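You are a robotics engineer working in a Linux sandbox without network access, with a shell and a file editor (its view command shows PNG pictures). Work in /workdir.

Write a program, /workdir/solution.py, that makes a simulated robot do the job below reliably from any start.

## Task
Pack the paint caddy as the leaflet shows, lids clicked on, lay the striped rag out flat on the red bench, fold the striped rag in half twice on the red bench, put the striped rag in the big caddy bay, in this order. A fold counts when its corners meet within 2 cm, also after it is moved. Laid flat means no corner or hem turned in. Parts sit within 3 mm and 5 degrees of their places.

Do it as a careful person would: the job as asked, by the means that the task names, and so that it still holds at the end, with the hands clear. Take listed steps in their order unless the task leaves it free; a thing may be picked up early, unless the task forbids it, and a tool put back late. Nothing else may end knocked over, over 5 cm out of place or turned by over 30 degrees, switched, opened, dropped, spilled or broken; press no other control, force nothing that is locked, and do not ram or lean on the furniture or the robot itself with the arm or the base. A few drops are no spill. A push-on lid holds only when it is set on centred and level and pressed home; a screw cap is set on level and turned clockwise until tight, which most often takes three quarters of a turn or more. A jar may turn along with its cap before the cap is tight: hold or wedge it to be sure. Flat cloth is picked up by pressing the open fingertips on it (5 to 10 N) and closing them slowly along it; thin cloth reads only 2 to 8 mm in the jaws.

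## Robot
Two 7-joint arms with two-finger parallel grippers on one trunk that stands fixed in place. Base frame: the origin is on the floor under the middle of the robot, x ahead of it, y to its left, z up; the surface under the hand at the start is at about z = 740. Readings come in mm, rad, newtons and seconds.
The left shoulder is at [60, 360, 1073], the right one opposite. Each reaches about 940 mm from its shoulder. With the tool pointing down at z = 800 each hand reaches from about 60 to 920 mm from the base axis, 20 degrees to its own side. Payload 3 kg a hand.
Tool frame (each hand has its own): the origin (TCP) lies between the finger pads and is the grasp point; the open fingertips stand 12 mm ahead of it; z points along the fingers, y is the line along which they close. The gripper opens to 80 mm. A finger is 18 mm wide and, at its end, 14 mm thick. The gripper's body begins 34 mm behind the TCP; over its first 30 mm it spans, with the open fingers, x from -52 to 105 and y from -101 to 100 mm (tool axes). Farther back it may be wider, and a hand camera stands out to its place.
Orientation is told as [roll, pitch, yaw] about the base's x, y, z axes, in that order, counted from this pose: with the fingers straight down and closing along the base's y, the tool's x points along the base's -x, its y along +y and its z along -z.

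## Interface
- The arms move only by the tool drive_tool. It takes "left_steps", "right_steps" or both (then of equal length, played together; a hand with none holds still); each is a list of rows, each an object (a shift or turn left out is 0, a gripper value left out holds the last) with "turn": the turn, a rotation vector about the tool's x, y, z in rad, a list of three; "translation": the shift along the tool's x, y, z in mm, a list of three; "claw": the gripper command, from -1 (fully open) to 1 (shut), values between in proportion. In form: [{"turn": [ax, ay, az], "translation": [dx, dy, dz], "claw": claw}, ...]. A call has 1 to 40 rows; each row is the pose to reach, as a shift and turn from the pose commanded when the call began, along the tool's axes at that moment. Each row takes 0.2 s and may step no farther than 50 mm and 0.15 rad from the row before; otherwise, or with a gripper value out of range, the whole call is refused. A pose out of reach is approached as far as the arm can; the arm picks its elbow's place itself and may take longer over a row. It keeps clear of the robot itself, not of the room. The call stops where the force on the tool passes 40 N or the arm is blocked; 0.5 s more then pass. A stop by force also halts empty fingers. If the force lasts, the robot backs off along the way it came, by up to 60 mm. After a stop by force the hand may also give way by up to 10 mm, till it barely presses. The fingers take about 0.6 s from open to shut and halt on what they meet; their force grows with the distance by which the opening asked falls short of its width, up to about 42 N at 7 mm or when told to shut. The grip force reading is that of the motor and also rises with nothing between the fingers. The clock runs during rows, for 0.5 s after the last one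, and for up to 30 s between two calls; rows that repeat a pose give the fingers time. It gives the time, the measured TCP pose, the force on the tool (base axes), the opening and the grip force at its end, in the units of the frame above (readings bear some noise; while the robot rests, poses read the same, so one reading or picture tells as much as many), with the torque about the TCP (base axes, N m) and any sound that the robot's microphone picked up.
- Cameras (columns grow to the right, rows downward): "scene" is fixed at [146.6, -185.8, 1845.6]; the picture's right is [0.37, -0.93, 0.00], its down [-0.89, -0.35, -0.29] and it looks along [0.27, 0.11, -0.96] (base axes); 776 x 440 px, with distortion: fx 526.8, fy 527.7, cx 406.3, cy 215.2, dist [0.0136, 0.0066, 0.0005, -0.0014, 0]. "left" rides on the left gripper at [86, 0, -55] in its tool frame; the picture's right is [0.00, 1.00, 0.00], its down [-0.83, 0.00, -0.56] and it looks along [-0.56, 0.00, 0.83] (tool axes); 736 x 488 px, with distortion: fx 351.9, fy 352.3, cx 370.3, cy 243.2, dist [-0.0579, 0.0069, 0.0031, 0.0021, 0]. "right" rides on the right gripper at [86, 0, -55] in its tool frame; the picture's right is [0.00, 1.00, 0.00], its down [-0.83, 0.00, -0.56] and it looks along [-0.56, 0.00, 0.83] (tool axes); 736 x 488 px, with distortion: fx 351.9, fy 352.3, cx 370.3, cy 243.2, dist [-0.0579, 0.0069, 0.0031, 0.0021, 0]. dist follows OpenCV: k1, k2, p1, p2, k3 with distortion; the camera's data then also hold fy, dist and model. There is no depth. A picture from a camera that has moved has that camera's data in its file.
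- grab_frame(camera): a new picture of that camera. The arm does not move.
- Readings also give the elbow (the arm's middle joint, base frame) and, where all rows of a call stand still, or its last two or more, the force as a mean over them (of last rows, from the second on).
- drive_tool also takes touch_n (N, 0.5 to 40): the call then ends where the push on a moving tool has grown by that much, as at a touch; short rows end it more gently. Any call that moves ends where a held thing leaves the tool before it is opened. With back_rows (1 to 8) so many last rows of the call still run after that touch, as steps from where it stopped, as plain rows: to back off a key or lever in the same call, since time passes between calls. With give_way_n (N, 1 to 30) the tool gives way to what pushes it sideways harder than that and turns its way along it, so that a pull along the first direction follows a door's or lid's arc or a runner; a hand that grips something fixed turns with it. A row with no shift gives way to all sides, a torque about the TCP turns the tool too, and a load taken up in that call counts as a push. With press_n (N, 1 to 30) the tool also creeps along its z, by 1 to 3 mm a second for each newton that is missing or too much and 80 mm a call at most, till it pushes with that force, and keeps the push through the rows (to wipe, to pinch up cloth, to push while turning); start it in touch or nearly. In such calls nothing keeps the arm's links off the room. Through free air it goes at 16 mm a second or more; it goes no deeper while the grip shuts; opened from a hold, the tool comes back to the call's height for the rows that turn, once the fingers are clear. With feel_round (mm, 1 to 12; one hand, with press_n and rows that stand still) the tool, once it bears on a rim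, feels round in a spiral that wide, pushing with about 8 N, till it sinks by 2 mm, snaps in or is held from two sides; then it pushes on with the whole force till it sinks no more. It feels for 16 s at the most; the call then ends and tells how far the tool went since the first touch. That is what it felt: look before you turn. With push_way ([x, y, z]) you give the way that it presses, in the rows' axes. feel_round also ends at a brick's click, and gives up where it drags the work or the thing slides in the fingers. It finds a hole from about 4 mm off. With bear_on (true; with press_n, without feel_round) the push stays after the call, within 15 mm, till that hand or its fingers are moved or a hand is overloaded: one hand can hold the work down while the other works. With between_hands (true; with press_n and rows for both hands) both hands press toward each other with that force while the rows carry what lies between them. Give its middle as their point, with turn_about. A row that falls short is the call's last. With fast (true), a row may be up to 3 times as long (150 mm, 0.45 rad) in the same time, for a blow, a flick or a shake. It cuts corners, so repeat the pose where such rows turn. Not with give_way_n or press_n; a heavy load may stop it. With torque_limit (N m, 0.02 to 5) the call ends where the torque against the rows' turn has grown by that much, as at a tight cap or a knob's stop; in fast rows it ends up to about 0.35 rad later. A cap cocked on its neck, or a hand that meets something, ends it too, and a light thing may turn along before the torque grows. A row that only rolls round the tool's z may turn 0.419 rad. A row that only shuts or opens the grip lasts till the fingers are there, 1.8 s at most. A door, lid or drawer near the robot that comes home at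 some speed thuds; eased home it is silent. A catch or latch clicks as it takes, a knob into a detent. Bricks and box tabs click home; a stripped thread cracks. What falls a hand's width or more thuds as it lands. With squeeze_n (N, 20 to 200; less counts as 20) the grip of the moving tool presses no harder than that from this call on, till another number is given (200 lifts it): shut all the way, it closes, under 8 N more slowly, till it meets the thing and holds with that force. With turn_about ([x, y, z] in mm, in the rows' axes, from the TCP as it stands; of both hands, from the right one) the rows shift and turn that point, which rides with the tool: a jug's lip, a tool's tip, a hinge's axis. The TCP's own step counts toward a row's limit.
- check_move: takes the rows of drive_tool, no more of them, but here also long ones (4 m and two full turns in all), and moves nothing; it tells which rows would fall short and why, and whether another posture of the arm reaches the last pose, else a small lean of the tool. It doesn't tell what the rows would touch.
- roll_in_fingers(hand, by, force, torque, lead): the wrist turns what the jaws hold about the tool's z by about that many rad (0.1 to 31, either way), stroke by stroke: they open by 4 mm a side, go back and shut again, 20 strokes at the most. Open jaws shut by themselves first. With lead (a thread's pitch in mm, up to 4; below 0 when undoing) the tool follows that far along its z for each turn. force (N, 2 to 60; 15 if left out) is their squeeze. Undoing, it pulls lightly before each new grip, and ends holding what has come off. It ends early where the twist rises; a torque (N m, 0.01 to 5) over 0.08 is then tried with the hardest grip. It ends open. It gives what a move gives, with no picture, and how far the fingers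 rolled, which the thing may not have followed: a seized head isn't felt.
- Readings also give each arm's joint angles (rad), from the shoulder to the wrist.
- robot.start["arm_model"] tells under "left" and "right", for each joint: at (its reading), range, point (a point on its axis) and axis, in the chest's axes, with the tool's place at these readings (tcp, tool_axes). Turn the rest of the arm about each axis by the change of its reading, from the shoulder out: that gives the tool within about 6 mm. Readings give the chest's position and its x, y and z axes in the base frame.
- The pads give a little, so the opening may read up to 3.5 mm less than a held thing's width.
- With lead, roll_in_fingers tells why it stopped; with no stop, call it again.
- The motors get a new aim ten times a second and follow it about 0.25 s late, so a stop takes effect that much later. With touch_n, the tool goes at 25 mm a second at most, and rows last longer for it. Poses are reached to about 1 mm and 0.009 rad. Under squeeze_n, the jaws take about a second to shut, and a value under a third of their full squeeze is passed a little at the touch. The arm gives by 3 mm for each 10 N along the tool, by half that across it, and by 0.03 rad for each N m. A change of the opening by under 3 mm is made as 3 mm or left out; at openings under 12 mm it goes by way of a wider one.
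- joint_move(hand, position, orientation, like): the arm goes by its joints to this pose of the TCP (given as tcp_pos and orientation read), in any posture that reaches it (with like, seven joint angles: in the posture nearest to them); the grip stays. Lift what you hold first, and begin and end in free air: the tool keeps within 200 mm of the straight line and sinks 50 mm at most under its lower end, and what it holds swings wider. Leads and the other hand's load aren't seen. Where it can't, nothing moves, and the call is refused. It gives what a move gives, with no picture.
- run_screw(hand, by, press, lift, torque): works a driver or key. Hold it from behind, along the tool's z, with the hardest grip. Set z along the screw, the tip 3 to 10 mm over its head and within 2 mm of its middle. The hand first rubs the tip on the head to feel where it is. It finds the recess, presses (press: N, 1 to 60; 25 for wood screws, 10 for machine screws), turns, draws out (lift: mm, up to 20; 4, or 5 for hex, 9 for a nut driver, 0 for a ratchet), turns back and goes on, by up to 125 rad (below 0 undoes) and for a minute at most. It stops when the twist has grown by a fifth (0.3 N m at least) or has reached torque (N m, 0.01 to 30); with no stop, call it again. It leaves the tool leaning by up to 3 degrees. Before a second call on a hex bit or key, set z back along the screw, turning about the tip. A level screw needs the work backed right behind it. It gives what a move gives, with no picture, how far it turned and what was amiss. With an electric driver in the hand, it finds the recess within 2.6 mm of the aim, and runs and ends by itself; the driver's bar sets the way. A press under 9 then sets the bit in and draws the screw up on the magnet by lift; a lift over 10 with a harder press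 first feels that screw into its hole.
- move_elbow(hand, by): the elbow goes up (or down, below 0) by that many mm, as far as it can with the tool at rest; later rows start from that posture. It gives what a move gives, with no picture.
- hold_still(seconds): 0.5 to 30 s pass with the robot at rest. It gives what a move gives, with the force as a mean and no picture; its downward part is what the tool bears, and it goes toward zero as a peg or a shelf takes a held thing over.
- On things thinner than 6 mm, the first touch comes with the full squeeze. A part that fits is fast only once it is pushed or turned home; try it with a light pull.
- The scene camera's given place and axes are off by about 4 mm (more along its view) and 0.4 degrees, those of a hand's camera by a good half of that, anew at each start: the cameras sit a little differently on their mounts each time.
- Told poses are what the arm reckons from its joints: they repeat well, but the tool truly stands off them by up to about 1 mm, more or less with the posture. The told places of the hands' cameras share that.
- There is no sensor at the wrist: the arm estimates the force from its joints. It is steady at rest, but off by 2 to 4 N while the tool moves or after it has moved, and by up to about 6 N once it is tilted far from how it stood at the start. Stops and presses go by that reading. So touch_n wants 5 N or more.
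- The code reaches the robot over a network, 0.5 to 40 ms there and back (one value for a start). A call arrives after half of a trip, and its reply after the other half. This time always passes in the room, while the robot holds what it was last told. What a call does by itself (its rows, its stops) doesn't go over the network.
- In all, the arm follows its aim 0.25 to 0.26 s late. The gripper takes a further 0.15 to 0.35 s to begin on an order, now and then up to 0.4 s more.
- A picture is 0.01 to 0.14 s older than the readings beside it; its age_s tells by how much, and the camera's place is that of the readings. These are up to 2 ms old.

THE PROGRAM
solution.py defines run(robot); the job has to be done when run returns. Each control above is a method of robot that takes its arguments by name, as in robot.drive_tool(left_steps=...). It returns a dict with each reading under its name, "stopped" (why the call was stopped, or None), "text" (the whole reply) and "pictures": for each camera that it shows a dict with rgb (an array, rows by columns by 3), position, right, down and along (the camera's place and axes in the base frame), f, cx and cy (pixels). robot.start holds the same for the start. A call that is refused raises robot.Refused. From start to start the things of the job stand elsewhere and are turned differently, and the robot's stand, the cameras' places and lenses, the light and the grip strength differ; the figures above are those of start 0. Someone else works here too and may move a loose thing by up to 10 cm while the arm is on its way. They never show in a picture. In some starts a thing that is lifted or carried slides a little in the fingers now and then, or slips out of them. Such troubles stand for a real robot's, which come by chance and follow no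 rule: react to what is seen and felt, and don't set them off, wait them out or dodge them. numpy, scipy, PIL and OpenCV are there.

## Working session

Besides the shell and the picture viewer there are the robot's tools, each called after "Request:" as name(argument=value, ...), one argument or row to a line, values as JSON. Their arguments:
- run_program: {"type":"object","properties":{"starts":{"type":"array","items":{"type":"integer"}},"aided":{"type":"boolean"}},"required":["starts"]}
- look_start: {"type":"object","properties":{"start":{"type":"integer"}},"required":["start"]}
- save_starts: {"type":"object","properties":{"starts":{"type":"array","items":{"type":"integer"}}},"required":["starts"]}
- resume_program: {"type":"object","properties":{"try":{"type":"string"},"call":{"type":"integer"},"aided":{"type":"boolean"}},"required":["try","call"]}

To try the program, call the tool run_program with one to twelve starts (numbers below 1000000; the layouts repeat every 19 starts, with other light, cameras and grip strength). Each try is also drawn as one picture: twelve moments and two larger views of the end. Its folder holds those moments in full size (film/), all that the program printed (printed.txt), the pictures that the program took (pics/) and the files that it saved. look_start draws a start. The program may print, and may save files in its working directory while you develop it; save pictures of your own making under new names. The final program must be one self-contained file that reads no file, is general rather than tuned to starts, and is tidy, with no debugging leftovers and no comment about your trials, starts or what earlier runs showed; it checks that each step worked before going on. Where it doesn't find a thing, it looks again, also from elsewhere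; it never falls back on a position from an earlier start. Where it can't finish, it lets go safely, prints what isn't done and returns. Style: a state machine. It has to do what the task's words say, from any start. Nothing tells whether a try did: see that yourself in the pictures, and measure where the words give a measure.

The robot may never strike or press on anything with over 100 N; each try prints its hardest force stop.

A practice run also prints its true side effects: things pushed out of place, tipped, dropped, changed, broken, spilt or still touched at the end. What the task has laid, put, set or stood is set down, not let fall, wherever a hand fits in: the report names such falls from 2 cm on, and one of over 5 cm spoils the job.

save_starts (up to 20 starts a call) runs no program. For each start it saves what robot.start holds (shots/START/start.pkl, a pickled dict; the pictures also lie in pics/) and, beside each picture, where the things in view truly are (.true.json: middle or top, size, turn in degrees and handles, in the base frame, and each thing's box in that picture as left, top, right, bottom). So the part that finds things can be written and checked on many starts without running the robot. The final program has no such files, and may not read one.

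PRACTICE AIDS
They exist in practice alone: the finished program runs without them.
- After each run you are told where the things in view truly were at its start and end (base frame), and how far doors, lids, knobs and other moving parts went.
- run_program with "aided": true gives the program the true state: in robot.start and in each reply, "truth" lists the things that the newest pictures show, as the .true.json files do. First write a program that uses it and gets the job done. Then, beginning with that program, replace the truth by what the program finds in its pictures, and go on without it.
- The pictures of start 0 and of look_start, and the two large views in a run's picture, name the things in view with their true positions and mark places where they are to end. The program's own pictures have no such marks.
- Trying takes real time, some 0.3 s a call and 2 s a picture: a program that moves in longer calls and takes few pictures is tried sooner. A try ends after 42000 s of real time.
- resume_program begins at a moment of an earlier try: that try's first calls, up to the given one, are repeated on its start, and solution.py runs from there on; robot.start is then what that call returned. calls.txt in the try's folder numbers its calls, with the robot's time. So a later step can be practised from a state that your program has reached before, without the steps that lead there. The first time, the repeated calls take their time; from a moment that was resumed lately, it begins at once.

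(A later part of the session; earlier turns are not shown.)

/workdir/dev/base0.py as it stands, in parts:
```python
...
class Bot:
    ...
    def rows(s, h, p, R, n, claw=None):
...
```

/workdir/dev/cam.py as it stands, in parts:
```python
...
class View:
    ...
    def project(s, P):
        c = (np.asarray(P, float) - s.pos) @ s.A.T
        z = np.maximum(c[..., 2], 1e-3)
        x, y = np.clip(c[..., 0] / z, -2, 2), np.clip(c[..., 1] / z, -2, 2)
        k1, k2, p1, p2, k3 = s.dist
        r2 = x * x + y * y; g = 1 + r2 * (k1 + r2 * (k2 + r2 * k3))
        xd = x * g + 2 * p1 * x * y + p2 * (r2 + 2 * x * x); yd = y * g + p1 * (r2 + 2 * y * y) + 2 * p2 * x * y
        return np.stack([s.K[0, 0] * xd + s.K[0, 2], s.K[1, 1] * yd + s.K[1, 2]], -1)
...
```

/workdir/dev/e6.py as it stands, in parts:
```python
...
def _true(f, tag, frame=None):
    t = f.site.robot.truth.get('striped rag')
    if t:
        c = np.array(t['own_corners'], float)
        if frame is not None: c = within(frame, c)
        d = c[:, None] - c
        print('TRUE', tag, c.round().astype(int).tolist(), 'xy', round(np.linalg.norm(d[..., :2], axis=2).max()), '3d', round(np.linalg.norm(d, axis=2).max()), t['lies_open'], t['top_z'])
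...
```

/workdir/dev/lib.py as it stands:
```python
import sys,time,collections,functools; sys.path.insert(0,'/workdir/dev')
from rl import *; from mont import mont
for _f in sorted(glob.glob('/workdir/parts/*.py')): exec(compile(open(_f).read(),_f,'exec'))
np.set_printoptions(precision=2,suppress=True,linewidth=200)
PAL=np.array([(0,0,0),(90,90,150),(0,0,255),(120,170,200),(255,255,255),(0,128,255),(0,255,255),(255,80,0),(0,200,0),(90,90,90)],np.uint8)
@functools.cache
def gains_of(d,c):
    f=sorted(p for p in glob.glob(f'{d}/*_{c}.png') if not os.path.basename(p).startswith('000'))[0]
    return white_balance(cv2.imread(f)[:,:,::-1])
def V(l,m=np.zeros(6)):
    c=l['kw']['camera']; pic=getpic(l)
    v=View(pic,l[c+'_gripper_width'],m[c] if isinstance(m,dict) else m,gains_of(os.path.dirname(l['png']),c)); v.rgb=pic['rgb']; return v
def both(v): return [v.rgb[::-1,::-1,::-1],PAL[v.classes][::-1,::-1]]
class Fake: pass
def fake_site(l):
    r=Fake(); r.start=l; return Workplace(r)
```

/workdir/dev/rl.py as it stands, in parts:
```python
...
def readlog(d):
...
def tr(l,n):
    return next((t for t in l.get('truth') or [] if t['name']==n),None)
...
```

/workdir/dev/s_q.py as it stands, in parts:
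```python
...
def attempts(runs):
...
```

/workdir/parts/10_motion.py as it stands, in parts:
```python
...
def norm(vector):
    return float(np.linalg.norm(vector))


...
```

```bash
cd /workdir/dev; cat s_q.py; python3 s_q.py 041 2>&1 | cut -c1-200; cd ..; cat runs/041_start*/printed.txt | grep "^Setback" | sed 's/(stopped in row.*hand): /(/; s/at [0-9]* N.*//' | cut -c1-130 | sort | uniq -c | sort -rn
```

```text
import sys,glob,re,ast,numpy as np
def attempts(runs):
  out=[]
  for run in runs:
    for d in sorted(glob.glob(f'/workdir/runs/{run}_start*/'),key=lambda d:int(d.split('start')[1][:-1])):
        s=d.split('start')[1][:-1]; st=''; A=None; k=0; q0=None; t0=None
        for line in open(d+'printed.txt'):
            if line.startswith('=='): st=line.split()[1]
            if line.startswith('== FOLD_ONCE'): k+=1; A=dict(run=run,s=s,k=k,q0=q0,t0=t0); out.append(A)
            m=re.match(r'QUAD (\d) (\w+) (\[\[.*?\]\]) (\[.*?\]) (\S+)',line)
            if m:
                q=(np.array(ast.literal_eval(m.group(3))),np.array(ast.literal_eval(m.group(4))),float(m.group(5)),m.group(2)); f=int(m.group(1))
                if f==0: q0=q
                elif A is not None:
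                    A.setdefault(f'q{f}',q)
                    if st=='CHECK_BAY': A['qb']=q
                    elif f==2: A['qt']=q
            m=re.match(r'TRUE (\d) (\[\[.*?\]\])',line)
            if m:
                c=np.array(ast.literal_eval(m.group(2)),float)
                if m.group(1)=='0': t0=c
                elif A is not None:
                    A.setdefault('t'+m.group(1),c)
                    if st=='CHECK_BAY': A['tb']=c
            m=re.match(r'RAG (mid|over|gone|stroked|refound|hands|bay|staged) (\[\[.*?\]\]|\[.*?\])',line)
            if not m or A is None or st not in('FOLD_ONCE','FOLD_TWICE','STOW_RAG'): continue
            c=np.array(ast.literal_eval(m.group(2)),float); key=m.group(1)+{'FOLD_ONCE':'1','FOLD_TWICE':'2','STOW_RAG':''}[st]
            if key=='mid1': A['order']=np.array([(0 if z<50 else 1) if y<0 else (3 if z<50 else 2) for _,y,z in c]).argsort()
            A[key]=c[A['order']] if c.shape==(4,3) else c
  return out
def spread(c,n=2): return np.linalg.norm((c[:,None]-c)[...,:n],axis=2).max()
if __name__=='__main__':
  I=lambda a:' '.join('%3d'%v for v in np.ravel(a))
  for A in attempts(sys.argv[1:]):
    if 'stroked1' not in A or 'q1' not in A: continue
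    c=A['stroked1']; t=f"{A['s']:>3}.{A['k']} flat {I(A['q0'][0])} | F1 {I(A['q1'][0])} g {I(A['q1'][1])} near {I((c[1]-c[0])[:2])} far {I((c[2]-c[3])[:2])}"
    if 'stroked2' in A and 'q2' in A:
        c=A['stroked2']; t+=f" | F2 {I(A['q2'][0])} g {I(A['q2'][1][[0,3]])} dx {np.ptp(c[:,0]):2.0f} dy {np.ptp(c[:,1]):2.0f} xy {spread(c):2.0f}"
        if 'qb' in A: t+=f" | B {I(A['qb'][0])} {spread(A['tb']):2.0f}"
    print(t)
133.1 flat 435 437 295 291 | F1 301 292 217 218 g   1   2   3   3 near   6  -2 far   4  -5 | F2 154 156 228 232 g  15  17 dx 22 dy 19 xy 29 | B 142 157 219 231 34
135.1 flat 435 439 297 297 | F1 300 300 218 219 g   0   2   2   1 near  -3  -2 far   7  -2 | F2 152 157 228 217 g   3   6 dx 14 dy  9 xy 16 | B 149 152 217 221 14
135.2 flat 434 432 293 299 | F1 300 297 213 223 g   4   1   7   1 near  -3  -5 far  -5 -18 | F2 152 155 223 229 g   8   7 dx  5 dy 13 xy 13 | B 149 150 212 230 26
137.1 flat 435 431 284 298 | F1 298 293 217 214 g   2   4   3   2 near   3  -1 far  -3  -6 | F2 153 150 225 220 g   2   3 dx  8 dy  7 xy  9 | B 148 156 215 220 21
137.2 flat 436 432 294 293 | F1 300 292 215 216 g   2   3   3   2 near  -2   8 far   6   3 | F2 207 153 227 215 g  10   5 dx 180 dy 139 xy 226
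139.1 flat 433 436 293 298 | F1 299 300 216 219 g   1   3   3   1 near  -3  -3 far   4  -4 | F2 157 158 226 228 g  10   9 dx 12 dy 10 xy 13 | B 150 151 216 227  9
139.2 flat 433 437 296 294 | F1 298 307 215 224 g   1   1   9  15 near -22  19 far  22   1 | F2 150 170 225 228 g  17   5 dx 44 dy 29 xy 44
139.3 flat 436 436 292 295 | F1 298 306 219 220 g   4   3  11   0 near  -3   9 far  21   7 | F2 159 158 225 234 g  12  17 dx 15 dy 28 xy 29 | B 155 156 216 236 29
140.1 flat 435 434 295 295 | F1 302 298 216 217 g   4   3   1   5 near  15  -2 far   2  -2 | F2 150 159 227 224 g  15   3 dx 18 dy 20 xy 26 | B 145 151 213 231 28
140.2 flat 435 438 295 293 | F1 301 297 218 218 g   3   1   1   4 near  11  16 far  -2   2 | F2 212 158 232 218 g   4   3 dx 186 dy 139 xy 231
140.3 flat 436 429 297 295 | F1 302 297 217 219 g   3   2   1   2 near   2  -2 far  -2   1 | F2 152 156 223 231 g  12  11 dx 10 dy 32 xy 33 | B 149 167 214 229 40
141.1 flat 425 431 285 297 | F1 299 296 215 217 g   2   3   4   1 near   3  -4 far   2  -5 | F2 153 155 225 219 g   4   2 dx 11 dy  9 xy 14 | B 146 152 218 221 21
143.1 flat 436 438 295 294 | F1 295 297 216 217 g   2   3   2   3 near  -4  -1 far  -5  -1 | F2 151 154 222 227 g  10   2 dx  5 dy 15 xy 15 | B 148 150 216 227 14
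145.1 flat 434 437 295 297 | F1 299 297 216 216 g   2   3   1   2 near   5  -5 far   4   0 | F2 153 154 226 223 g   5   0 dx  7 dy 10 xy 12 | B 152 149 219 223 10
145.2 flat 434 434 295 296 | F1 299 303 205 225 g  10  14   6   2 near   3  -7 far   7 -35
145.3 flat 435 429 291 295 | F1 298 295 221 215 g   4   5  11   2 near  -2  -4 far  -7 -25 | F2 153 155 222 220 g   4   5 dx 56 dy  7 xy 56
146.1 flat 435 435 296 296 | F1 298 302 217 219 g   3   4   1   3 near   6 -12 far   2  -8 | F2 159 167 224 214 g   3   5 dx 24 dy 10 xy 25 | B 157 164 212 221 26
146.2 flat 430 432 294 297 | F1 298 292 220 217 g   2   3   3   1 near   6   5 far   0   4 | F2 149 160 226 221 g   4   5 dx 27 dy  6 xy 28 | B 146 154 216 227 27
148.1 flat 429 434 294 291 | F1 297 295 217 217 g   6   4   2   2 near   6   4 far   1  -2 | F2 143 158 227 222 g   6   7 dx  3 dy  7 xy  7 | B 150 149 219 220  6
148.2 flat 438 434 289 296 | F1 289 305 217 223 g   8   2   2  13 near  18   8 far   1  -9 | F2 146 149 225 228 g   4   3 dx 13 dy 20 xy 24 | B 146 154 214 226 26
148.3 flat 430 437 290 291 | F1 297 296 220 217 g   6   4   1   1 near   6   0 far -17  13 | F2 148 154 223 224 g   5   6 dx 16 dy 11 xy 16 | B 152 150 217 222 17
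150.1 flat 420 436 294 290 | F1 300 296 213 221 g   4   1   1   1 near -20 -18 far   1  -4
150.2 flat 432 433 291 293 | F1 303 297 219 214 g   4   4   2   3 near   2  -1 far  -3  -2 | F2 154 151 229 218 g   1   4 dx  8 dy  4 xy  9 | B 151 149 222 218  7
151.1 flat 433 426 301 287 | F1 300 296 213 222 g   3   3   1   5 near  10  -4 far  11  -4 | F2 154 158 227 225 g   9   5 dx 13 dy 19 xy 21 | B 152 152 215 244 52
151.2 flat 437 433 293 294 | F1 299 291 213 221 g   4  17   1   1 near  -3   4 far  18 -20 | F2 140 149 226 229 g   1   9 dx 20 dy 16 xy 21 | B 143 159 215 230 30
     12 Setback in SPREAD_RAG: a hand fell short of its aim
      8 Setback in SPREAD_RAG: the rag's edge does not come taut
      8 Setback in HANG_RAG: the rag is not in the left hand
      5 Setback in SET_DOWN: the move was stopped (the held thing left the tool; the commanded pose is now the measured one)
      5 Setback in HANG_RAG: the move was stopped (the held thing left the tool; the commanded pose is now the measured one)
      4 Setback in READ_RAG: the move was stopped (the force on the tool passed its limit 
      4 Setback in HANG_RAG: the move was stopped (the force on the tool passed its limit 
      3 Setback in SPAN_RAG: the rag is not in the right hand
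      3 Setback in SEAT_POT: the move was stopped (the held thing left the tool; the commanded pose is now the measured one)
      3 Setback in READ_RAG: the rag is not in the left hand
      2 Setback in STOW_RAG: the move was stopped (the held thing left the tool; the commanded pose is now the measured one)
      2 Setback in SPREAD_RAG: the move was stopped (the held thing left the tool; the commanded pose is now the measured one)
      2 Setback in FIT_LID: the move was stopped (the held thing left the tool; the commanded pose is now the measured one)
      1 Setback in SPREAD_RAG: the rag is not in the left hand
      1 Setback in SPAN_RAG: the move was stopped (the held thing left the tool; the commanded pose is now the measured one)
      1 Setback in SPAN_RAG: a hand fell short of its aim
      1 Setback in PICK: the orange pot is no longer where it was
      1 Setback in LAY_BRUSH: the move was stopped (the held thing left the tool; the commanded pose is now the measured one)
```

```bash
cd /workdir/dev; cat > v_cu.py <<'EOF'
from lib import *
import re
def closeups(run,tag):
    out=[]
    for d in sorted(glob.glob(f'/workdir/data/{run}_start*/'),key=lambda d:int(d.split('start')[1][:-1])):
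        L={l['n']:l for l in readlog(d[:-1])}; ns=[int(x.split()[2]) for x in open(d+'printed.txt') if x.startswith('CLOSE '+tag)]
        for k in range(0,len(ns),3): out.append((d.split('start')[1][:-1],[L[n] for n in ns[k:k+3]]))
    return out
if __name__=='__main__':
    C=closeups(sys.argv[1],sys.argv[2]); rows=[]
    a,b=int(sys.argv[3]),int(sys.argv[4])
    for s,ls in C[a:b]:
        row=[]
        for l in ls:
            v=V(l); c=np.array(tr(l,'striped rag')['own_corners'],float); p=v.project(c); m=p.mean(0).astype(int)
            im=cv2.copyMakeBorder(v.rgb[...,::-1].copy(),100,100,100,100,cv2.BORDER_CONSTANT)[m[1]+100-70:m[1]+100+70,m[0]+100-90:m[0]+100+90]
            im=cv2.resize(im,None,fx=3,fy=3,interpolation=cv2.INTER_CUBIC)
            for q in p: cv2.circle(im,tuple(((q-m+(90,70))*3+1).astype(int)),3,(0,200,0),1)
            im=im[::-1,::-1].copy()
            cv2.putText(im,f"{s} {np.linalg.norm(c[:,None]-c,axis=2).max():.0f}",(5,20),0,.7,(0,255,255),2); row.append(im)
        rows.append(np.hstack(row))
    cv2.imwrite('/workdir/view/cu.png',np.vstack(rows)); print(len(C))
EOF
python3 v_cu.py 041 f2 0 4
```

```text
19
```

View /workdir/view/cu.png

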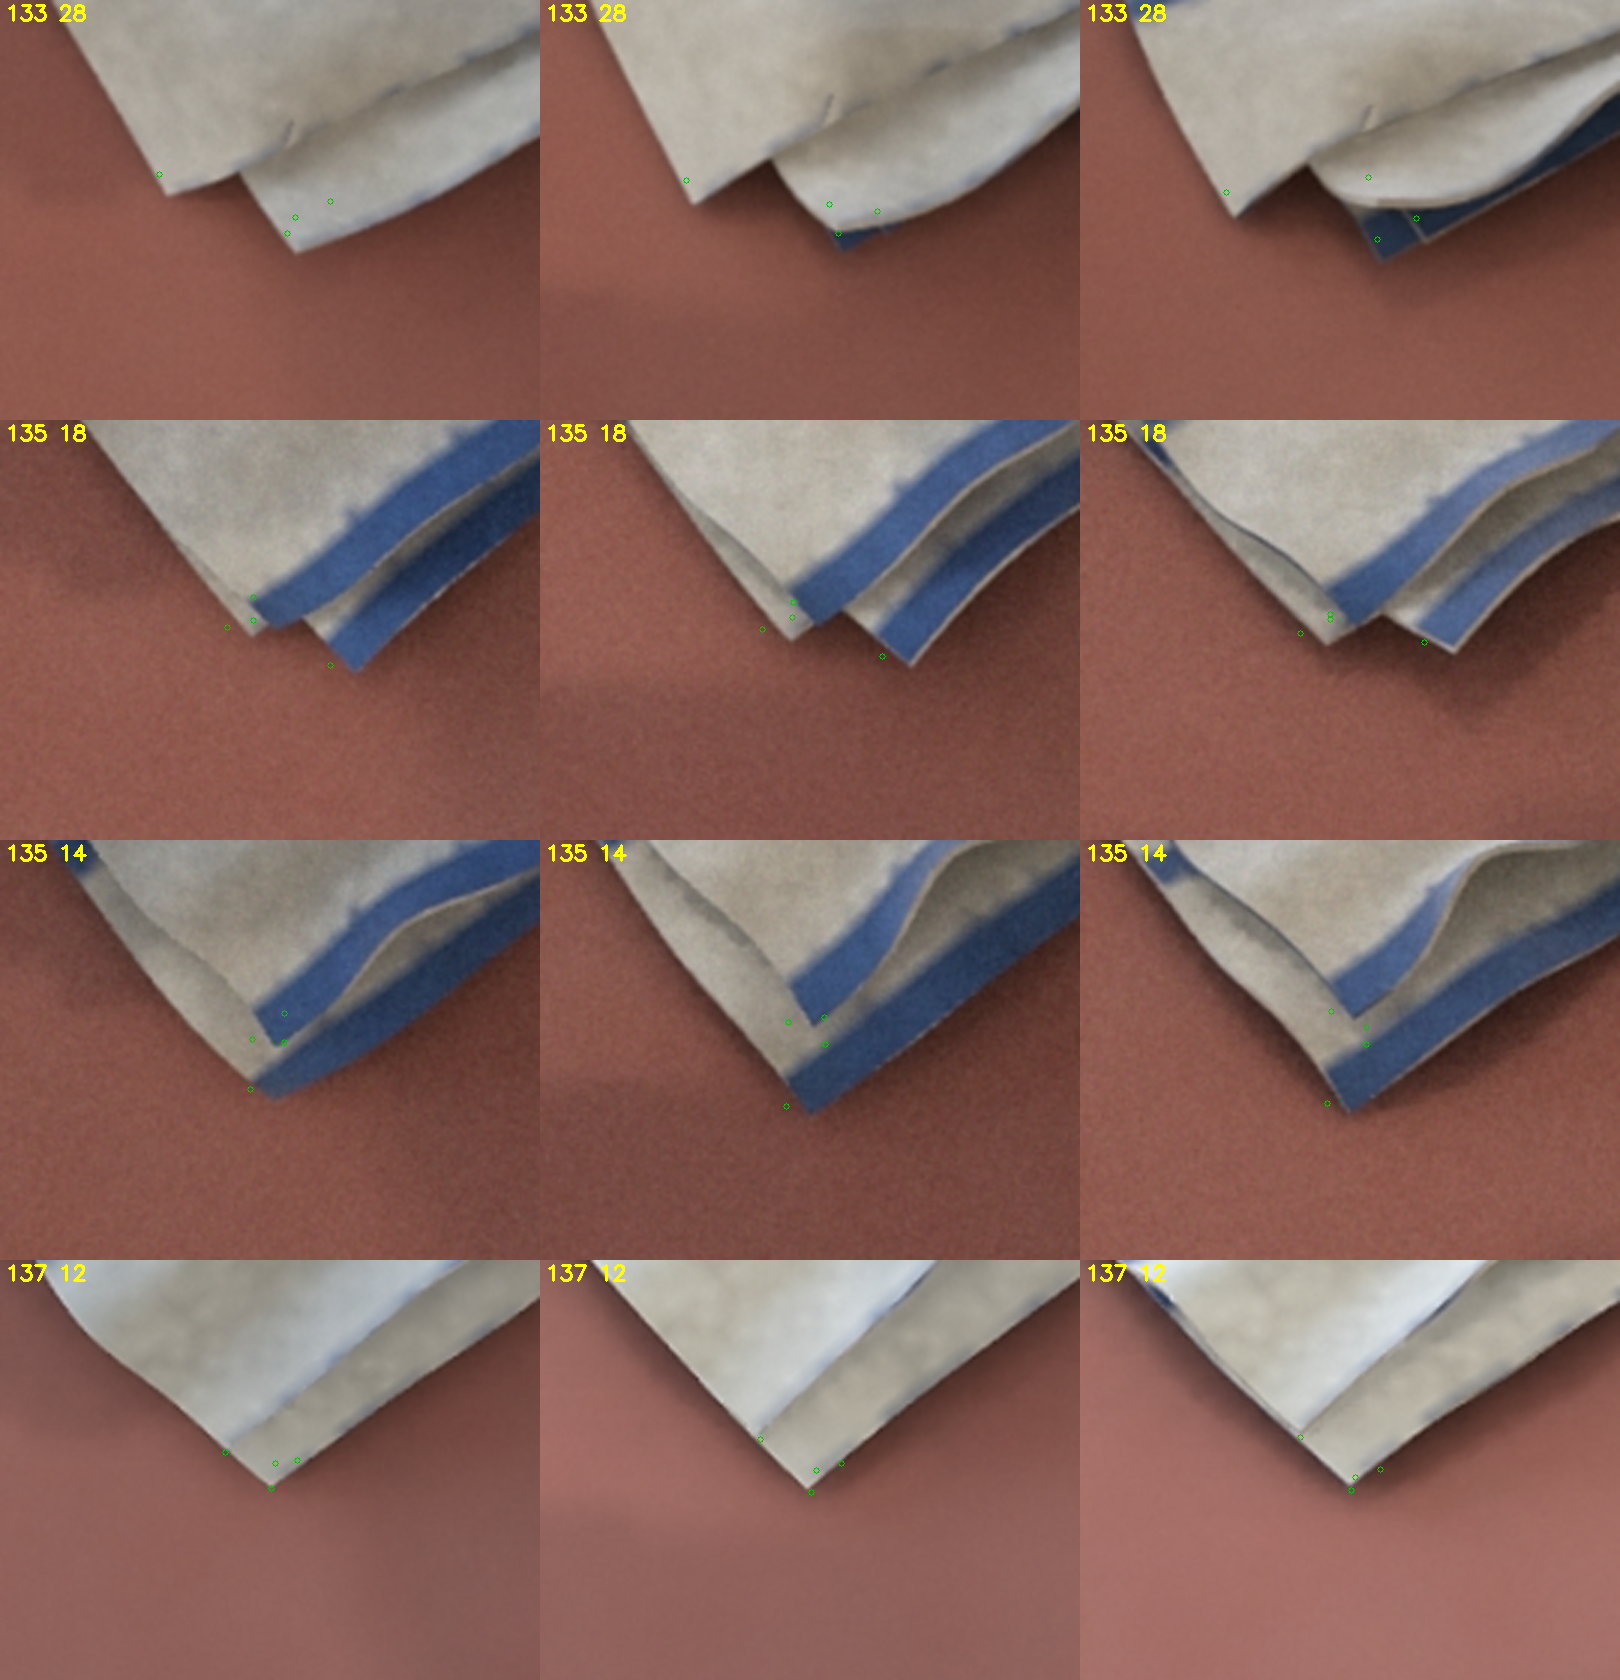

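```bash
cd /workdir/dev; cat > s_o.py <<'EOF'
from s_q import *
I=lambda a:' '.join('%4d'%v for v in np.ravel(a))
for A in attempts(sys.argv[1:]):
    if 'stroked1' not in A or 'hands1' not in A: continue
    m,o,g,c,h=(A[k+'1'] for k in('mid','over','gone','stroked','hands'))
    t=f"{A['s']:>3}.{A['k']}"
    for nm,(b,tp,hh) in (('far',(3,2,0)),('near',(0,1,1))):
        t+=f" | {nm} over-hand {I(o[tp]-h[hh])} over {I((o[tp]-o[b])[:2])} gone {I((g[tp]-g[b])[:2])}{g[tp][2]:4.0f} end {I((c[tp]-c[b])[:2])} bot {I((c[b]-m[b])[:2])} z{m[b][2]:3.0f}"
    print(t)
EOF
python3 s_o.py 041 034
```

```text
133.1 | far over-hand   -4   -5    6 over   15  -24 gone    6   -8   6 end    4   -5 bot   -9   14 z 23 | near over-hand   16  -21   -4 over   50    5 gone   16   -1  21 end    6   -2 bot  -13   -1 z  1
135.1 | far over-hand    6   32   -7 over   36   -2 gone   13   -1  20 end    7   -2 bot   -6    2 z  1 | near over-hand   13  -25   -9 over   35   -1 gone    2   -3  18 end   -3   -2 bot  -14   -3 z 10
135.2 | far over-hand   13   13   -3 over   48  -27 gone   -3  -19  17 end   -5  -18 bot   -9   -1 z  4 | near over-hand   16  -24   -8 over   37   -4 gone    6   -5  17 end   -3   -5 bot   -3   -5 z 10
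137.1 | far over-hand   24   28   -1 over   54   -6 gone    2   -4  21 end   -3   -6 bot    0    3 z 12 | near over-hand   10  -36    9 over   34   -1 gone    4   -2   4 end    3   -1 bot   -3   -1 z  6
137.2 | far over-hand    9   36  -11 over   40    3 gone   19    2  24 end    6    3 bot   -4    2 z  7 | near over-hand   -4   10    7 over   24   38 gone    0   11   4 end   -2    8 bot   -7   -1 z  1
139.1 | far over-hand   10   29   -6 over   34   -7 gone   14   -6  19 end    4   -4 bot   -1    0 z  1 | near over-hand    5  -25   -4 over   27    5 gone   11   -2  22 end   -3   -3 bot   -4   -1 z  1
139.2 | far over-hand   10   30   -8 over   37    2 gone   45    5   5 end   22    1 bot    0    1 z  7 | near over-hand    9  -14    4 over   38   21 gone   36    9  21 end  -22   19 bot  -27   -3 z 10
139.3 | far over-hand   11   34  -10 over   43    6 gone   38    4  19 end   21    7 bot   -6    2 z  9 | near over-hand    6  -20   -9 over   38   13 gone    3    6  14 end   -3    9 bot    1   -2 z 13
140.1 | far over-hand   14   29   -8 over   44   -5 gone    4   -4  13 end    2   -2 bot   -2    0 z 10 | near over-hand    9  -29  -11 over   50    2 gone   17   -1  13 end   15   -2 bot  -12   -2 z  1
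140.2 | far over-hand   16   28   -7 over   42    1 gone    1    0  17 end   -2    2 bot   -1    6 z 13 | near over-hand   -6   -5   11 over   25   21 gone    6   15   5 end   11   16 bot   -3   -1 z  1
140.3 | far over-hand    9   37  -11 over   32    6 gone    5    1  21 end   -2    1 bot    0    3 z 15 | near over-hand   11  -16   -3 over   40    5 gone    6   -1  14 end    2   -2 bot   -4    0 z 10
141.1 | far over-hand   11   23   -8 over   36  -11 gone    9   -7  20 end    2   -5 bot    3   -1 z  1 | near over-hand   16  -34   -9 over   42    3 gone    6   -1  17 end    3   -4 bot    0   -1 z 10
143.1 | far over-hand   14   26   -5 over   33   -5 gone    2    0  20 end   -5   -1 bot   -2    2 z  8 | near over-hand    8  -20    8 over   32    8 gone   -1    0   8 end   -4   -1 bot   -2    0 z  6
145.1 | far over-hand   12   26   -3 over   42   -7 gone   10   -1  19 end    4    0 bot   -4    0 z  3 | near over-hand   13  -28   -4 over   41   -4 gone    8   -5  14 end    5   -5 bot   -2   -2 z 11
145.2 | far over-hand   10   11    3 over   41  -26 gone    3  -23  14 end    7  -35 bot   -2    0 z 11 | near over-hand   11  -29  -10 over   37   -9 gone   23   -6  23 end    3   -7 bot    1   -4 z 13
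145.3 | far over-hand   -1    3    1 over   37  -33 gone   26  -33  24 end   -7  -25 bot  -14   -1 z  1 | near over-hand    7  -27  -12 over   30   -8 gone   49   -7   7 end   -2   -4 bot   -3   -9 z 17
146.1 | far over-hand   12   29   -6 over   45  -13 gone    6   -8  18 end    2   -8 bot    5    3 z 10 | near over-hand   10  -27   -9 over   33  -19 gone    6  -12  31 end    6  -12 bot   -6   -9 z 22
146.2 | far over-hand    7   25   -7 over   45   -3 gone   54    3   5 end    0    4 bot  -31    0 z  1 | near over-hand   10  -27   -8 over   34   -4 gone   47    0  10 end    6    5 bot  -26   -3 z 17
148.1 | far over-hand   11   27  -10 over   42   -1 gone    6   -2  18 end    1   -2 bot    1    2 z  1 | near over-hand    9  -25   -4 over   37    9 gone   16    9  26 end    6    4 bot   -5    0 z  1
148.2 | far over-hand   12   28  -10 over   48   -7 gone    5  -10  16 end    1   -9 bot    3    1 z  1 | near over-hand    9  -25  -10 over   51    9 gone   43   22  26 end   18    8 bot   -8    3 z  1
148.3 | far over-hand   10   27  -12 over   23   12 gone   15   12  28 end  -17   13 bot    2    3 z  1 | near over-hand   15  -31   -6 over   43    1 gone    8    3  22 end    6    0 bot   -5   -1 z  6
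150.1 | far over-hand    0   20    8 over   34   -8 gone    5   -6  14 end    1   -4 bot  -17   10 z 17 | near over-hand   12  -32   -8 over   25  -20 gone  -15  -19  17 end  -20  -18 bot    1   -1 z  1
150.2 | far over-hand    5   26   -2 over   28    0 gone    2    4  20 end   -3   -2 bot   -2    8 z 15 | near over-hand   12  -27   -3 over   43    3 gone    6    1  14 end    2   -1 bot   -3    1 z  1
151.1 | far over-hand   -6   12   12 over   48  -15 gone   11   -6  20 end   11   -4 bot  -23   -2 z  1 | near over-hand    1  -28   -3 over   24   -4 gone   11   -3   9 end   10   -4 bot   -1   -2 z 12
151.2 | far over-hand    0    5   -1 over   55  -24 gone   28  -22  17 end   18  -20 bot  -35   -7 z  5 | near over-hand   15  -24  -11 over   33   -3 gone   -1   -1  21 end   -3    4 bot  -12  -16 z 20
 78.1 | far over-hand   15   23   -7 over   42  -25 gone   39  -16   8 end  -14  -19 bot   -8    0 z  2 | near over-hand   -5  -18    9 over   29    6 gone   48    8  27 end   15    4 bot  -13   -2 z  1
 78.2 | far over-hand    6   29  -12 over   31  -10 gone   28   -9  22 end  -11  -13 bot   -1   -1 z 10 | near over-hand   -6   -8   12 over   26   14 gone   53    8  29 end   10    4 bot  -19   -4 z  2
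 91.1 | far over-hand   15   23   -8 over   44  -17 gone    1  -17  20 end   -6  -16 bot    2   -1 z  1 | near over-hand  -17   -8    9 over   18   15 gone    5   -5   1 end    5   -9 bot  -14   -2 z  1
 96.1 | far over-hand   -9    6   12 over   15  -28 gone   50  -18  28 end   -3   -9 bot   -2    1 z  2 | near over-hand    4  -20   -5 over   33   -1 gone   27   -5  12 end   -1   -2 bot   -2   -5 z 11
 96.2 | far over-hand   -2    5    6 over   24  -33 gone    4  -20  11 end   -7   -7 bot   -7    0 z  6 | near over-hand    8  -19  -11 over   34  -13 gone    8  -11  30 end   -2   -5 bot   -9  -15 z 20
 96.3 | far over-hand    2   15   -3 over   26  -19 gone    4  -17  21 end   -4  -14 bot   -5    1 z  6 | near over-hand    1  -21    1 over   26  -18 gone    9  -16  22 end    7  -12 bot   -5  -18 z 20
 96.4 | far over-hand   15   29   -7 over   40   -9 gone   -8  -14  22 end  -14  -14 bot    0    6 z  1 | near over-hand   -4  -17    5 over   30    1 gone   14   -3   4 end   12   -5 bot  -16    0 z  8
104.1 | far over-hand   16   27   -4 over   43  -13 gone   -5  -10  12 end   -6  -11 bot    0    0 z 11 | near over-hand   12  -28   -8 over   45   -7 gone   17  -10  19 end   12  -12 bot   -9    0 z  6
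104.2 | far over-hand   10   35   -4 over   20   22 gone  -25   19   6 end  -25   20 bot    1   -1 z  1 | near over-hand   16  -19   -2 over   41    5 gone    7   -2  19 end    3   -5 bot   -2    0 z  4
104.3 | far over-hand   -6    4   13 over   24  -29 gone    8   -4   6 end    7   -3 bot   -7    0 z  7 | near over-hand   15  -24   -6 over   25  -26 gone  -12  -24  22 end  -15  -22 bot   -4   -5 z  9
114.1 | far over-hand   13   29   -1 over   30  -13 gone   -1   -6  14 end   -4   -6 bot   -8    0 z 10 | near over-hand    5  -28  -11 over   32  -15 gone    8  -14  17 end    0  -14 bot   -2   -2 z 10
114.2 | far over-hand    2   30   -1 over   25  -11 gone    1   -8  22 end   -9  -10 bot    0    6 z  1 | near over-hand    4  -12   -6 over   36    7 gone   22   12  22 end    9    1 bot   -8    1 z  4
114.3 | far over-hand  -11   15    0 over   12  -26 gone    3  -25   6 end    0  -17 bot  -34    6 z  6 | near over-hand    4  -29  -12 over   28   -9 gone    6   -9  20 end   -4   -9 bot   -4    2 z 11
114.4 | far over-hand   -6   18   10 over   22   -9 gone    8  -12   4 end    0    0 bot  -30    7 z 10 | near over-hand   10  -22  -11 over   40   -3 gone   19    3  28 end    0    5 bot   -2   -7 z 15
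117.1 | far over-hand    8   33  -11 over   37   -9 gone    6   -9  19 end   -3   -8 bot    0    1 z  1 | near over-hand   13  -23   -7 over   42   -2 gone   15   -7  17 end   10   -7 bot   -3    0 z  2
117.2 | far over-hand   11   32   -8 over   39  -11 gone   -6  -12   7 end   -7  -12 bot    0    1 z  8 | near over-hand   11  -30   -9 over   44   -9 gone   18  -10  20 end   14  -13 bot  -11    0 z  1
119.1 | far over-hand   14   27   -7 over   38  -13 gone    8   -8  19 end   -2   -8 bot    0    0 z  1 | near over-hand   15  -25   -7 over   43   -6 gone    5  -10  13 end    2  -10 bot   -2    1 z  1
119.2 | far over-hand    6   11  -11 over   32  -33 gone   20  -30  21 end   -5  -17 bot    0    3 z 12 | near over-hand    8  -21  -14 over   38   -5 gone   10   -9   9 end    9   -8 bot   -1   -1 z  7
120.1 | far over-hand   12   27   -5 over   35   -9 gone    1   -4  14 end   -3   -4 bot   -4    0 z  2 | near over-hand    6  -28  -12 over   21  -24 gone   -3  -22  21 end  -12  -24 bot    0   -1 z  1
120.3 | far over-hand    8   32   -8 over   32  -17 gone    8  -17  21 end   -3  -16 bot    1    1 z  1 | near over-hand   -6  -14   10 over   26   -3 gone    4  -10   8 end    2  -12 bot  -12    0 z  1
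120.4 | far over-hand   15   36   -9 over   41    2 gone    7    3  26 end   -4   11 bot  -14   -9 z 12 | near over-hand    1  -18   -1 over   34    1 gone    7   -3  13 end    4   -4 bot   -9   -2 z 10
120.5 | far over-hand   10   31   12 over   82   -4 gone   24    0   9 end   21   -3 bot  -54   -9 z  1 | near over-hand    2  -27  -16 over   38   13 gone   14    9  11 end   12   10 bot   -4   -6 z  3
122.1 | far over-hand    8   24   -7 over   32  -22 gone    6  -24  17 end   -3  -22 bot   -1   -2 z  4 | near over-hand   -6  -25  -17 over    9  -12 gone    0  -28  16 end  -14  -29 bot    3    1 z  1
125.1 | far over-hand    6   10    3 over   28  -35 gone   30  -35  28 end   -7  -32 bot  -13   -3 z  3 | near over-hand    0  -10    2 over   47    9 gone   86   11  17 end   -1   -1 bot  -51    1 z  2
125.2 | far over-hand   12   32   -7 over   34   -6 gone   -6   -5   9 end   -7   -5 bot    1    2 z  5 | near over-hand    8  -19   -2 over   48   -3 gone    6   -8  14 end    3   -7 bot  -16   -1 z  1
127.1 | far over-hand   16   22   -5 over   42  -16 gone    3  -10  16 end   -2  -11 bot   -3    3 z 11 | near over-hand   13  -31  -12 over   36  -11 gone    1   -9  13 end    1   -9 bot   -4   -5 z 18
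127.2 | far over-hand   12   26   -7 over   37  -10 gone   -2  -10  17 end   -4  -11 bot    0    4 z 10 | near over-hand   13  -28   -7 over   49   -5 gone   39   -4  25 end   23   -6 bot  -14   -2 z  7
127.3 | far over-hand   13   30   -8 over   38   -2 gone    2   -3  20 end   -1   -1 bot    1    0 z  5 | near over-hand    7  -28   -3 over   33    0 gone   14    1  21 end    8    1 bot   -4   -2 z  4
130.1 | far over-hand   14   33   -7 over   43  -20 gone  -13  -22   4 end  -12  -18 bot    1    0 z  9 | near over-hand    4  -23    3 over   39   -2 gone    6   -5   7 end    2   -5 bot  -17   -1 z  1
130.2 | far over-hand   16   25   -5 over   43  -16 gone   -1  -12  15 end   -3  -11 bot    0    2 z 10 | near over-hand   12  -30   -6 over   37  -13 gone    3  -12   5 end    4  -12 bot   -4   -2 z  1
```

```bash
cd /workdir/dev; cat > s_2.py <<'EOF'
import sys,glob,re,ast,numpy as np
I=lambda a:' '.join('%4d'%v for v in np.ravel(a))
def folds2(runs):
  out=[]
  for run in runs:
    for d in sorted(glob.glob(f'/workdir/data/{run}_start*/'),key=lambda d:int(d.split('start')[1][:-1])):
        s=d.split('start')[1][:-1]; st=''; k=0; A=None
        for line in open(d+'printed.txt'):
            if line.startswith('=='): st=line.split()[1]
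            if line.startswith('== FOLD_ONCE'): k+=1
            if line.startswith('== FOLD_TWICE'): A=dict(d=d[:-1],s=s,k=k,behind=[],high=0,f1=f1,order=order); out.append(A)
            if line.startswith('RAG variant'): A['high']=int(line.split()[-1])
            m=re.match(r'RAG (\w+)( \S+)? (\[\[.*?\]\]).* w (\[.*?\]) # (\d+)',line)
            if not m: continue
            c=np.array(ast.literal_eval(m.group(3)),float); w=ast.literal_eval(m.group(4)); key=m.group(1); n=int(m.group(5))
            if st=='FOLD_ONCE' and key=='mid': order=np.array([(0 if z<50 else 1) if y<0 else (3 if z<50 else 2) for _,y,z in c]).argsort()
            if st=='FOLD_ONCE' and key=='stroked': f1=c[order]
            if st=='FOLD_TWICE':
                if key=='behind': A['behind'].append((m.group(2),c[order],w,n))
                else: A[key]=(c[order],w,n)
            elif A is not None and key in('taken','uncurled','bay') and A['k']==k: A[key]=(c[order],w,n,m.group(2))
  return out
if __name__=='__main__':
  for A in folds2(sys.argv[1:]):
    if 'stroked' not in A: continue
    b=A['behind'][-1]; f1=A['f1']; m=A['mid'][0]; c=A['stroked'][0]
    print(f"{A['s']:>3}.{A['k']} h{A['high']:2d} f1 far d {I((f1[2]-f1[3])[:2])} zb,zt {I(f1[[3,2],2])} n{len(A['behind'])} w {b[2][0]:.1f} {b[2][1]:.1f} lift L3 {I(b[1][2])} L4 {I(b[1][3])} | mid w {A['mid'][1][0]:.1f} L4-L3 {I(m[3]-m[2])} | end L3 {I((c[2]-c[0])[:2])} L4 {I((c[3]-c[0])[:2])} 4-3 {I((c[3]-c[2])[:2])}", A.get('taken',(0,0,0,''))[3])
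EOF
python3 s_2.py 041 034
```

```text
133.1 h16 f1 far d    4   -5 zb,zt    4    6 n1 w 2.7 2.7 lift L3  -53   93   47 L4  -39   99   42 | mid w 2.7 L4-L3   15    3   -6 | end L3    6   -4 L4   20   12 4-3   14   16  20.0
135.1 h16 f1 far d    7   -2 zb,zt    1   16 n1 w 6.2 4.5 lift L3  -48  103   38 L4  -48  105   34 | mid w 6.2 L4-L3    0    2   -4 | end L3  -14   -4 L4   -2    3 4-3   12    7  9.0
135.2 h 0 f1 far d   -5  -18 zb,zt    3   15 n1 w 3.1 6.7 lift L3  -61  103   56 L4  -53   88   54 | mid w 3.1 L4-L3    6  -16   -2 | end L3   -3   13 L4    2    4 4-3    5   -9  20.0
137.1 h16 f1 far d   -3   -6 zb,zt    8   12 n1 w 3.3 4.8 lift L3  -54  105   66 L4  -48  105   38 | mid w 3.3 L4-L3    6    0  -27 | end L3   -2    3 L4    6    2 4-3    8   -1  20.0
137.2 h 0 f1 far d    6    3 zb,zt    1    8 n1 w 10.4 3.3 lift L3  -51   95   60 L4  -46   99   38 | mid w 10.4 L4-L3  134 -108  -90 | end L3    3    0 L4  180 -137 4-3  177 -137 
139.1 h16 f1 far d    4   -4 zb,zt    1   15 n1 w 4.1 4.9 lift L3  -45  101   48 L4  -49   99   43 | mid w 4.1 L4-L3   -4   -3   -5 | end L3  -12    5 L4   -2   10 4-3   10    5  9.0
139.2 h 0 f1 far d   22    1 zb,zt    1   16 n1 w 2.7 6.2 lift L3  -54   80   65 L4  -54   90   46 | mid w 2.7 L4-L3    1   10  -18 | end L3  -16   24 L4   28   25 4-3   44    1 
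139.3 h16 f1 far d   21    7 zb,zt    4   21 n1 w 3.2 3.4 lift L3  -54   78   48 L4  -53   98   45 | mid w 3.2 L4-L3    1   20   -3 | end L3    8  -14 L4   15   14 4-3    7   28  20.0
140.1 h 0 f1 far d    2   -2 zb,zt    6    7 n1 w 2.9 3.8 lift L3  -53  104   67 L4  -50  104   49 | mid w 2.9 L4-L3    4    0  -18 | end L3   -4    4 L4   14    5 4-3   18    1  20.0
140.2 h16 f1 far d   -2    2 zb,zt    9   12 n1 w 10.7 4.6 lift L3  -50  105   58 L4  -51   95   54 | mid w 10.7 L4-L3  128 -127  -69 | end L3    2    2 L4  186 -137 4-3  184 -139 
140.3 h 0 f1 far d   -2    1 zb,zt   11   16 n1 w 3.5 6.7 lift L3  -66  108   59 L4  -54  103   60 | mid w 3.5 L4-L3   12   -4    2 | end L3  -10  -25 L4   -2    7 4-3    8   32  20.0
141.1 h16 f1 far d    2   -5 zb,zt    1   14 n1 w 10.3 6.5 lift L3  -48  100   58 L4  -42  101   41 | mid w 10.3 L4-L3    7   -1  -17 | end L3   -1    4 L4    8    4 4-3    9    0  20.0
143.1 h16 f1 far d   -5   -1 zb,zt    2   12 n1 w 3.9 4.9 lift L3  -46  111   43 L4  -54  103   42 | mid w 3.9 L4-L3  -10   -7   -1 | end L3   -2   15 L4    3   10 4-3    5   -5  9.0
145.1 h16 f1 far d    4    0 zb,zt    1   11 n1 w 4.2 4.6 lift L3  -46  102   43 L4  -55  105   37 | mid w 4.2 L4-L3   -8    2   -6 | end L3   -1    3 L4    6    7 4-3    7    4  9.0
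145.3 h 0 f1 far d   -7  -25 zb,zt    1    1 n1 w 3.4 11.4 lift L3  -53   96   56 L4  -46  106   38 | mid w 3.4 L4-L3    8   11  -19 | end L3    9    5 L4   51   -2 4-3   42   -7 
146.1 h 0 f1 far d    2   -8 zb,zt    2    8 n2 w 3.4 3.0 lift L3  -53   93   44 L4  -53   97   37 | mid w 3.4 L4-L3   -1    4   -7 | end L3  -22    0 L4    2   -7 4-3   24   -7  20.0
146.2 h16 f1 far d    0    4 zb,zt    1   11 n1 w 3.0 3.0 lift L3  -46  104   36 L4  -53   97   40 | mid w 3.0 L4-L3   -8   -7    4 | end L3    0    1 L4   27    6 4-3   27    5  9.0
148.1 h16 f1 far d    1   -2 zb,zt    1   13 n1 w 4.7 4.7 lift L3  -46  107   46 L4  -48  107   39 | mid w 4.7 L4-L3   -1   -1   -8 | end L3   -3    6 L4   -1    7 4-3    2    1  9.0
148.2 h 0 f1 far d    1   -9 zb,zt    1    5 n1 w 3.5 4.7 lift L3  -53  101   49 L4  -52  101   47 | mid w 3.5 L4-L3    2    0   -3 | end L3    0    5 L4   10    8 4-3   10    3  20.0
148.3 h16 f1 far d  -17   13 zb,zt    1   18 n1 w 3.5 3.5 lift L3  -62  109   68 L4  -53  104   39 | mid w 3.5 L4-L3    7   -6  -29 | end L3    0    7 L4   12   -2 4-3   12   -9  9.0
150.2 h16 f1 far d   -3   -2 zb,zt   11   12 n1 w 2.5 6.2 lift L3  -52   97   70 L4  -53  101   50 | mid w 2.5 L4-L3   -2    4  -20 | end L3   -8   -4 L4   -3   -3 4-3    5    1  9.0
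151.1 h16 f1 far d   11   -4 zb,zt    1   17 n1 w 10.3 8.0 lift L3  -48   99   51 L4  -51  103   37 | mid w 10.3 L4-L3   -5    4  -14 | end L3   -8    6 L4    5    8 4-3   13    2  9.0
151.2 h 0 f1 far d   18  -20 zb,zt    5   13 n1 w 4.1 4.3 lift L3  -54   94   44 L4  -52  101   50 | mid w 4.1 L4-L3    2    7    7 | end L3   20    5 L4    9   16 4-3  -11   11  9.0
 78.1 h 0 f1 far d  -14  -19 zb,zt    3   14 n1 w 3.1 5.0 lift L3  -62  112   47 L4  -54   89   40 | mid w 3.1 L4-L3   11  -22   -7 | end L3    0   12 L4   -3   -7 4-3   -3  -19 
 78.2 h 0 f1 far d  -11  -13 zb,zt    8   13 n1 w 2.9 6.1 lift L3  -55  104   49 L4  -54   96   49 | mid w 2.9 L4-L3    1   -8    1 | end L3   -1   -3 L4   -1  -10 4-3    0   -7 
 91.1 h 0 f1 far d   -6  -16 zb,zt    1   15 n1 w 3.8 9.9 lift L3  -67  106   50 L4  -54  102   36 | mid w 3.8 L4-L3    4  -10  -13 | end L3    3    2 L4    5   -5 4-3    2   -7 
 96.1 h 0 f1 far d   -3   -9 zb,zt    1    1 n1 w 3.7 2.9 lift L3  -52  107   43 L4  -51  100   36 | mid w 3.7 L4-L3    1   -6   -7 | end L3   -9   10 L4   -6   -1 4-3    3  -11 
 96.2 h 0 f1 far d   -7   -7 zb,zt    4    4 n1 w 3.6 4.4 lift L3  -51  107   61 L4  -52  102   40 | mid w 3.6 L4-L3   -1   -6  -22 | end L3  -12   -1 L4  -10   -4 4-3    2   -3 
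 96.3 h 0 f1 far d   -4  -14 zb,zt    1   11 n1 w 3.4 6.6 lift L3  -59  105   61 L4  -53  100   39 | mid w 3.4 L4-L3    7   -6  -22 | end L3  -12    1 L4   -8   -4 4-3    4   -5 
 96.4 h 0 f1 far d  -14  -14 zb,zt    1   15 n1 w 4.1 3.9 lift L3  -64  106   53 L4  -54   95   37 | mid w 4.1 L4-L3   10  -11  -15 | end L3   -4  -14 L4    9   -5 4-3   13    9 
104.1 h 0 f1 far d   -6  -11 zb,zt   10    4 n1 w 4.1 4.8 lift L3  -54  104   47 L4  -52   98   50 | mid w 4.1 L4-L3    1   -6    3 | end L3   -8   -1 L4   -1    1 4-3    7    2 
104.2 h 0 f1 far d  -25   20 zb,zt    3    3 n1 w 4.4 8.5 lift L3  -47  108   52 L4  -53   84   33 | mid w 4.4 L4-L3   -4  -25  -20 | end L3   -7    6 L4   15  -14 4-3   22  -20 
104.3 h 0 f1 far d    7   -3 zb,zt    3    5 n1 w 10.4 7.8 lift L3  -49   97   50 L4  -54  106   38 | mid w 10.4 L4-L3   -8    5  -14 | end L3  -18   12 L4   -7   19 4-3   11    7 
114.1 h 0 f1 far d   -4   -6 zb,zt    5    9 n1 w 7.1 4.7 lift L3  -46  102   41 L4  -52  101   35 | mid w 7.1 L4-L3   -7   -1   -6 | end L3  -14    7 L4   -9    4 4-3    5   -3 
114.2 h 0 f1 far d   -9  -10 zb,zt    1    9 n1 w 3.1 4.3 lift L3  -60  111   62 L4  -55   99   38 | mid w 3.1 L4-L3    6  -11  -25 | end L3  -19    1 L4   -8   -7 4-3   11   -8 
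114.4 h 0 f1 far d    0    0 zb,zt    1    3 n1 w 3.7 3.4 lift L3  -53  101   45 L4  -55  100   45 | mid w 3.7 L4-L3   -2   -1   -1 | end L3   -9    2 L4    4   -3 4-3   13   -5 
117.1 h 0 f1 far d   -3   -8 zb,zt    1   11 n1 w 3.6 9.1 lift L3  -63  109   63 L4  -51  104   41 | mid w 3.6 L4-L3    8   -7  -22 | end L3   -6    3 L4    0   -4 4-3    6   -7 
117.2 h 0 f1 far d   -7  -12 zb,zt    7    4 n1 w 3.4 11.2 lift L3  -56  109   50 L4  -53   94   58 | mid w 3.4 L4-L3    1  -15    7 | end L3   -7    2 L4    1    1 4-3    8   -1 
119.1 h 0 f1 far d   -2   -8 zb,zt    1   11 n2 w 3.0 10.8 lift L3  -55  107   37 L4  -53   95   35 | mid w 3.0 L4-L3    1  -12   -2 | end L3  -10    5 L4   -4   -3 4-3    6   -8 
119.2 h 0 f1 far d   -5  -17 zb,zt    7   19 n1 w 2.5 4.4 lift L3  -55  101   62 L4  -54  100   50 | mid w 2.5 L4-L3    1   -1  -12 | end L3  -12   -5 L4   10   -7 4-3   22   -2 
120.1 h 0 f1 far d   -3   -4 zb,zt    1    8 n1 w 4.2 5.4 lift L3  -54   94   57 L4  -55  104   37 | mid w 4.2 L4-L3   -1    9  -20 | end L3  -36   16 L4  -23   15 4-3   13   -1 
120.3 h 0 f1 far d   -3  -16 zb,zt    1   17 n1 w 3.8 4.2 lift L3  -63  108   52 L4  -54  102   39 | mid w 3.8 L4-L3   11   -4  -13 | end L3   -8    5 L4  -11   -2 4-3   -3   -7 
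120.4 h 0 f1 far d   -4   11 zb,zt    1   17 n2 w 2.9 4.2 lift L3  -56   98   41 L4  -40   74   42 | mid w 2.9 L4-L3   16  -24    0 | end L3  -20   -1 L4   -9   -5 4-3   11   -4 
125.1 h 0 f1 far d   -7  -32 zb,zt    3    2 n1 w 3.6 3.9 lift L3  -54  101   36 L4  -53   96   37 | mid w 3.6 L4-L3    1   -5    0 | end L3   25    7 L4    6    3 4-3  -19   -4 
125.2 h 0 f1 far d   -7   -5 zb,zt    4    7 n1 w 8.7 8.4 lift L3  -50  100   61 L4  -48  100   36 | mid w 8.7 L4-L3    2   -2  -26 | end L3   -1    0 L4    6   -6 4-3    7   -6 
127.1 h 0 f1 far d   -2  -11 zb,zt    6    9 n1 w 2.5 6.2 lift L3  -55  103   54 L4  -54  104   47 | mid w 2.5 L4-L3    0    1   -8 | end L3   -4    2 L4   -1    1 4-3    3   -1 
127.2 h 0 f1 far d   -4  -11 zb,zt    5   12 n1 w 3.6 11.2 lift L3  -65  108   53 L4  -54   93   40 | mid w 3.6 L4-L3   12  -15  -12 | end L3    4    5 L4    7    1 4-3    3   -4 
127.3 h 0 f1 far d   -1   -1 zb,zt    2   15 n1 w 8.7 8.7 lift L3  -49  107   52 L4  -51   95   50 | mid w 8.7 L4-L3   -3  -12   -2 | end L3   -1    8 L4    9    0 4-3   10   -8 
130.1 h 0 f1 far d  -12  -18 zb,zt    8    2 n1 w 3.6 4.3 lift L3  -60  115   52 L4  -53   95   60 | mid w 3.6 L4-L3   10  -18    8 | end L3   13   17 L4    3    7 4-3  -10  -10 
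130.2 h 0 f1 far d   -3  -11 zb,zt    4    8 n1 w 3.4 5.0 lift L3  -54   98   58 L4  -54  100   45 | mid w 3.4 L4-L3    0    1  -14 | end L3  -13    1 L4    4    2 4-3   17    1 
```

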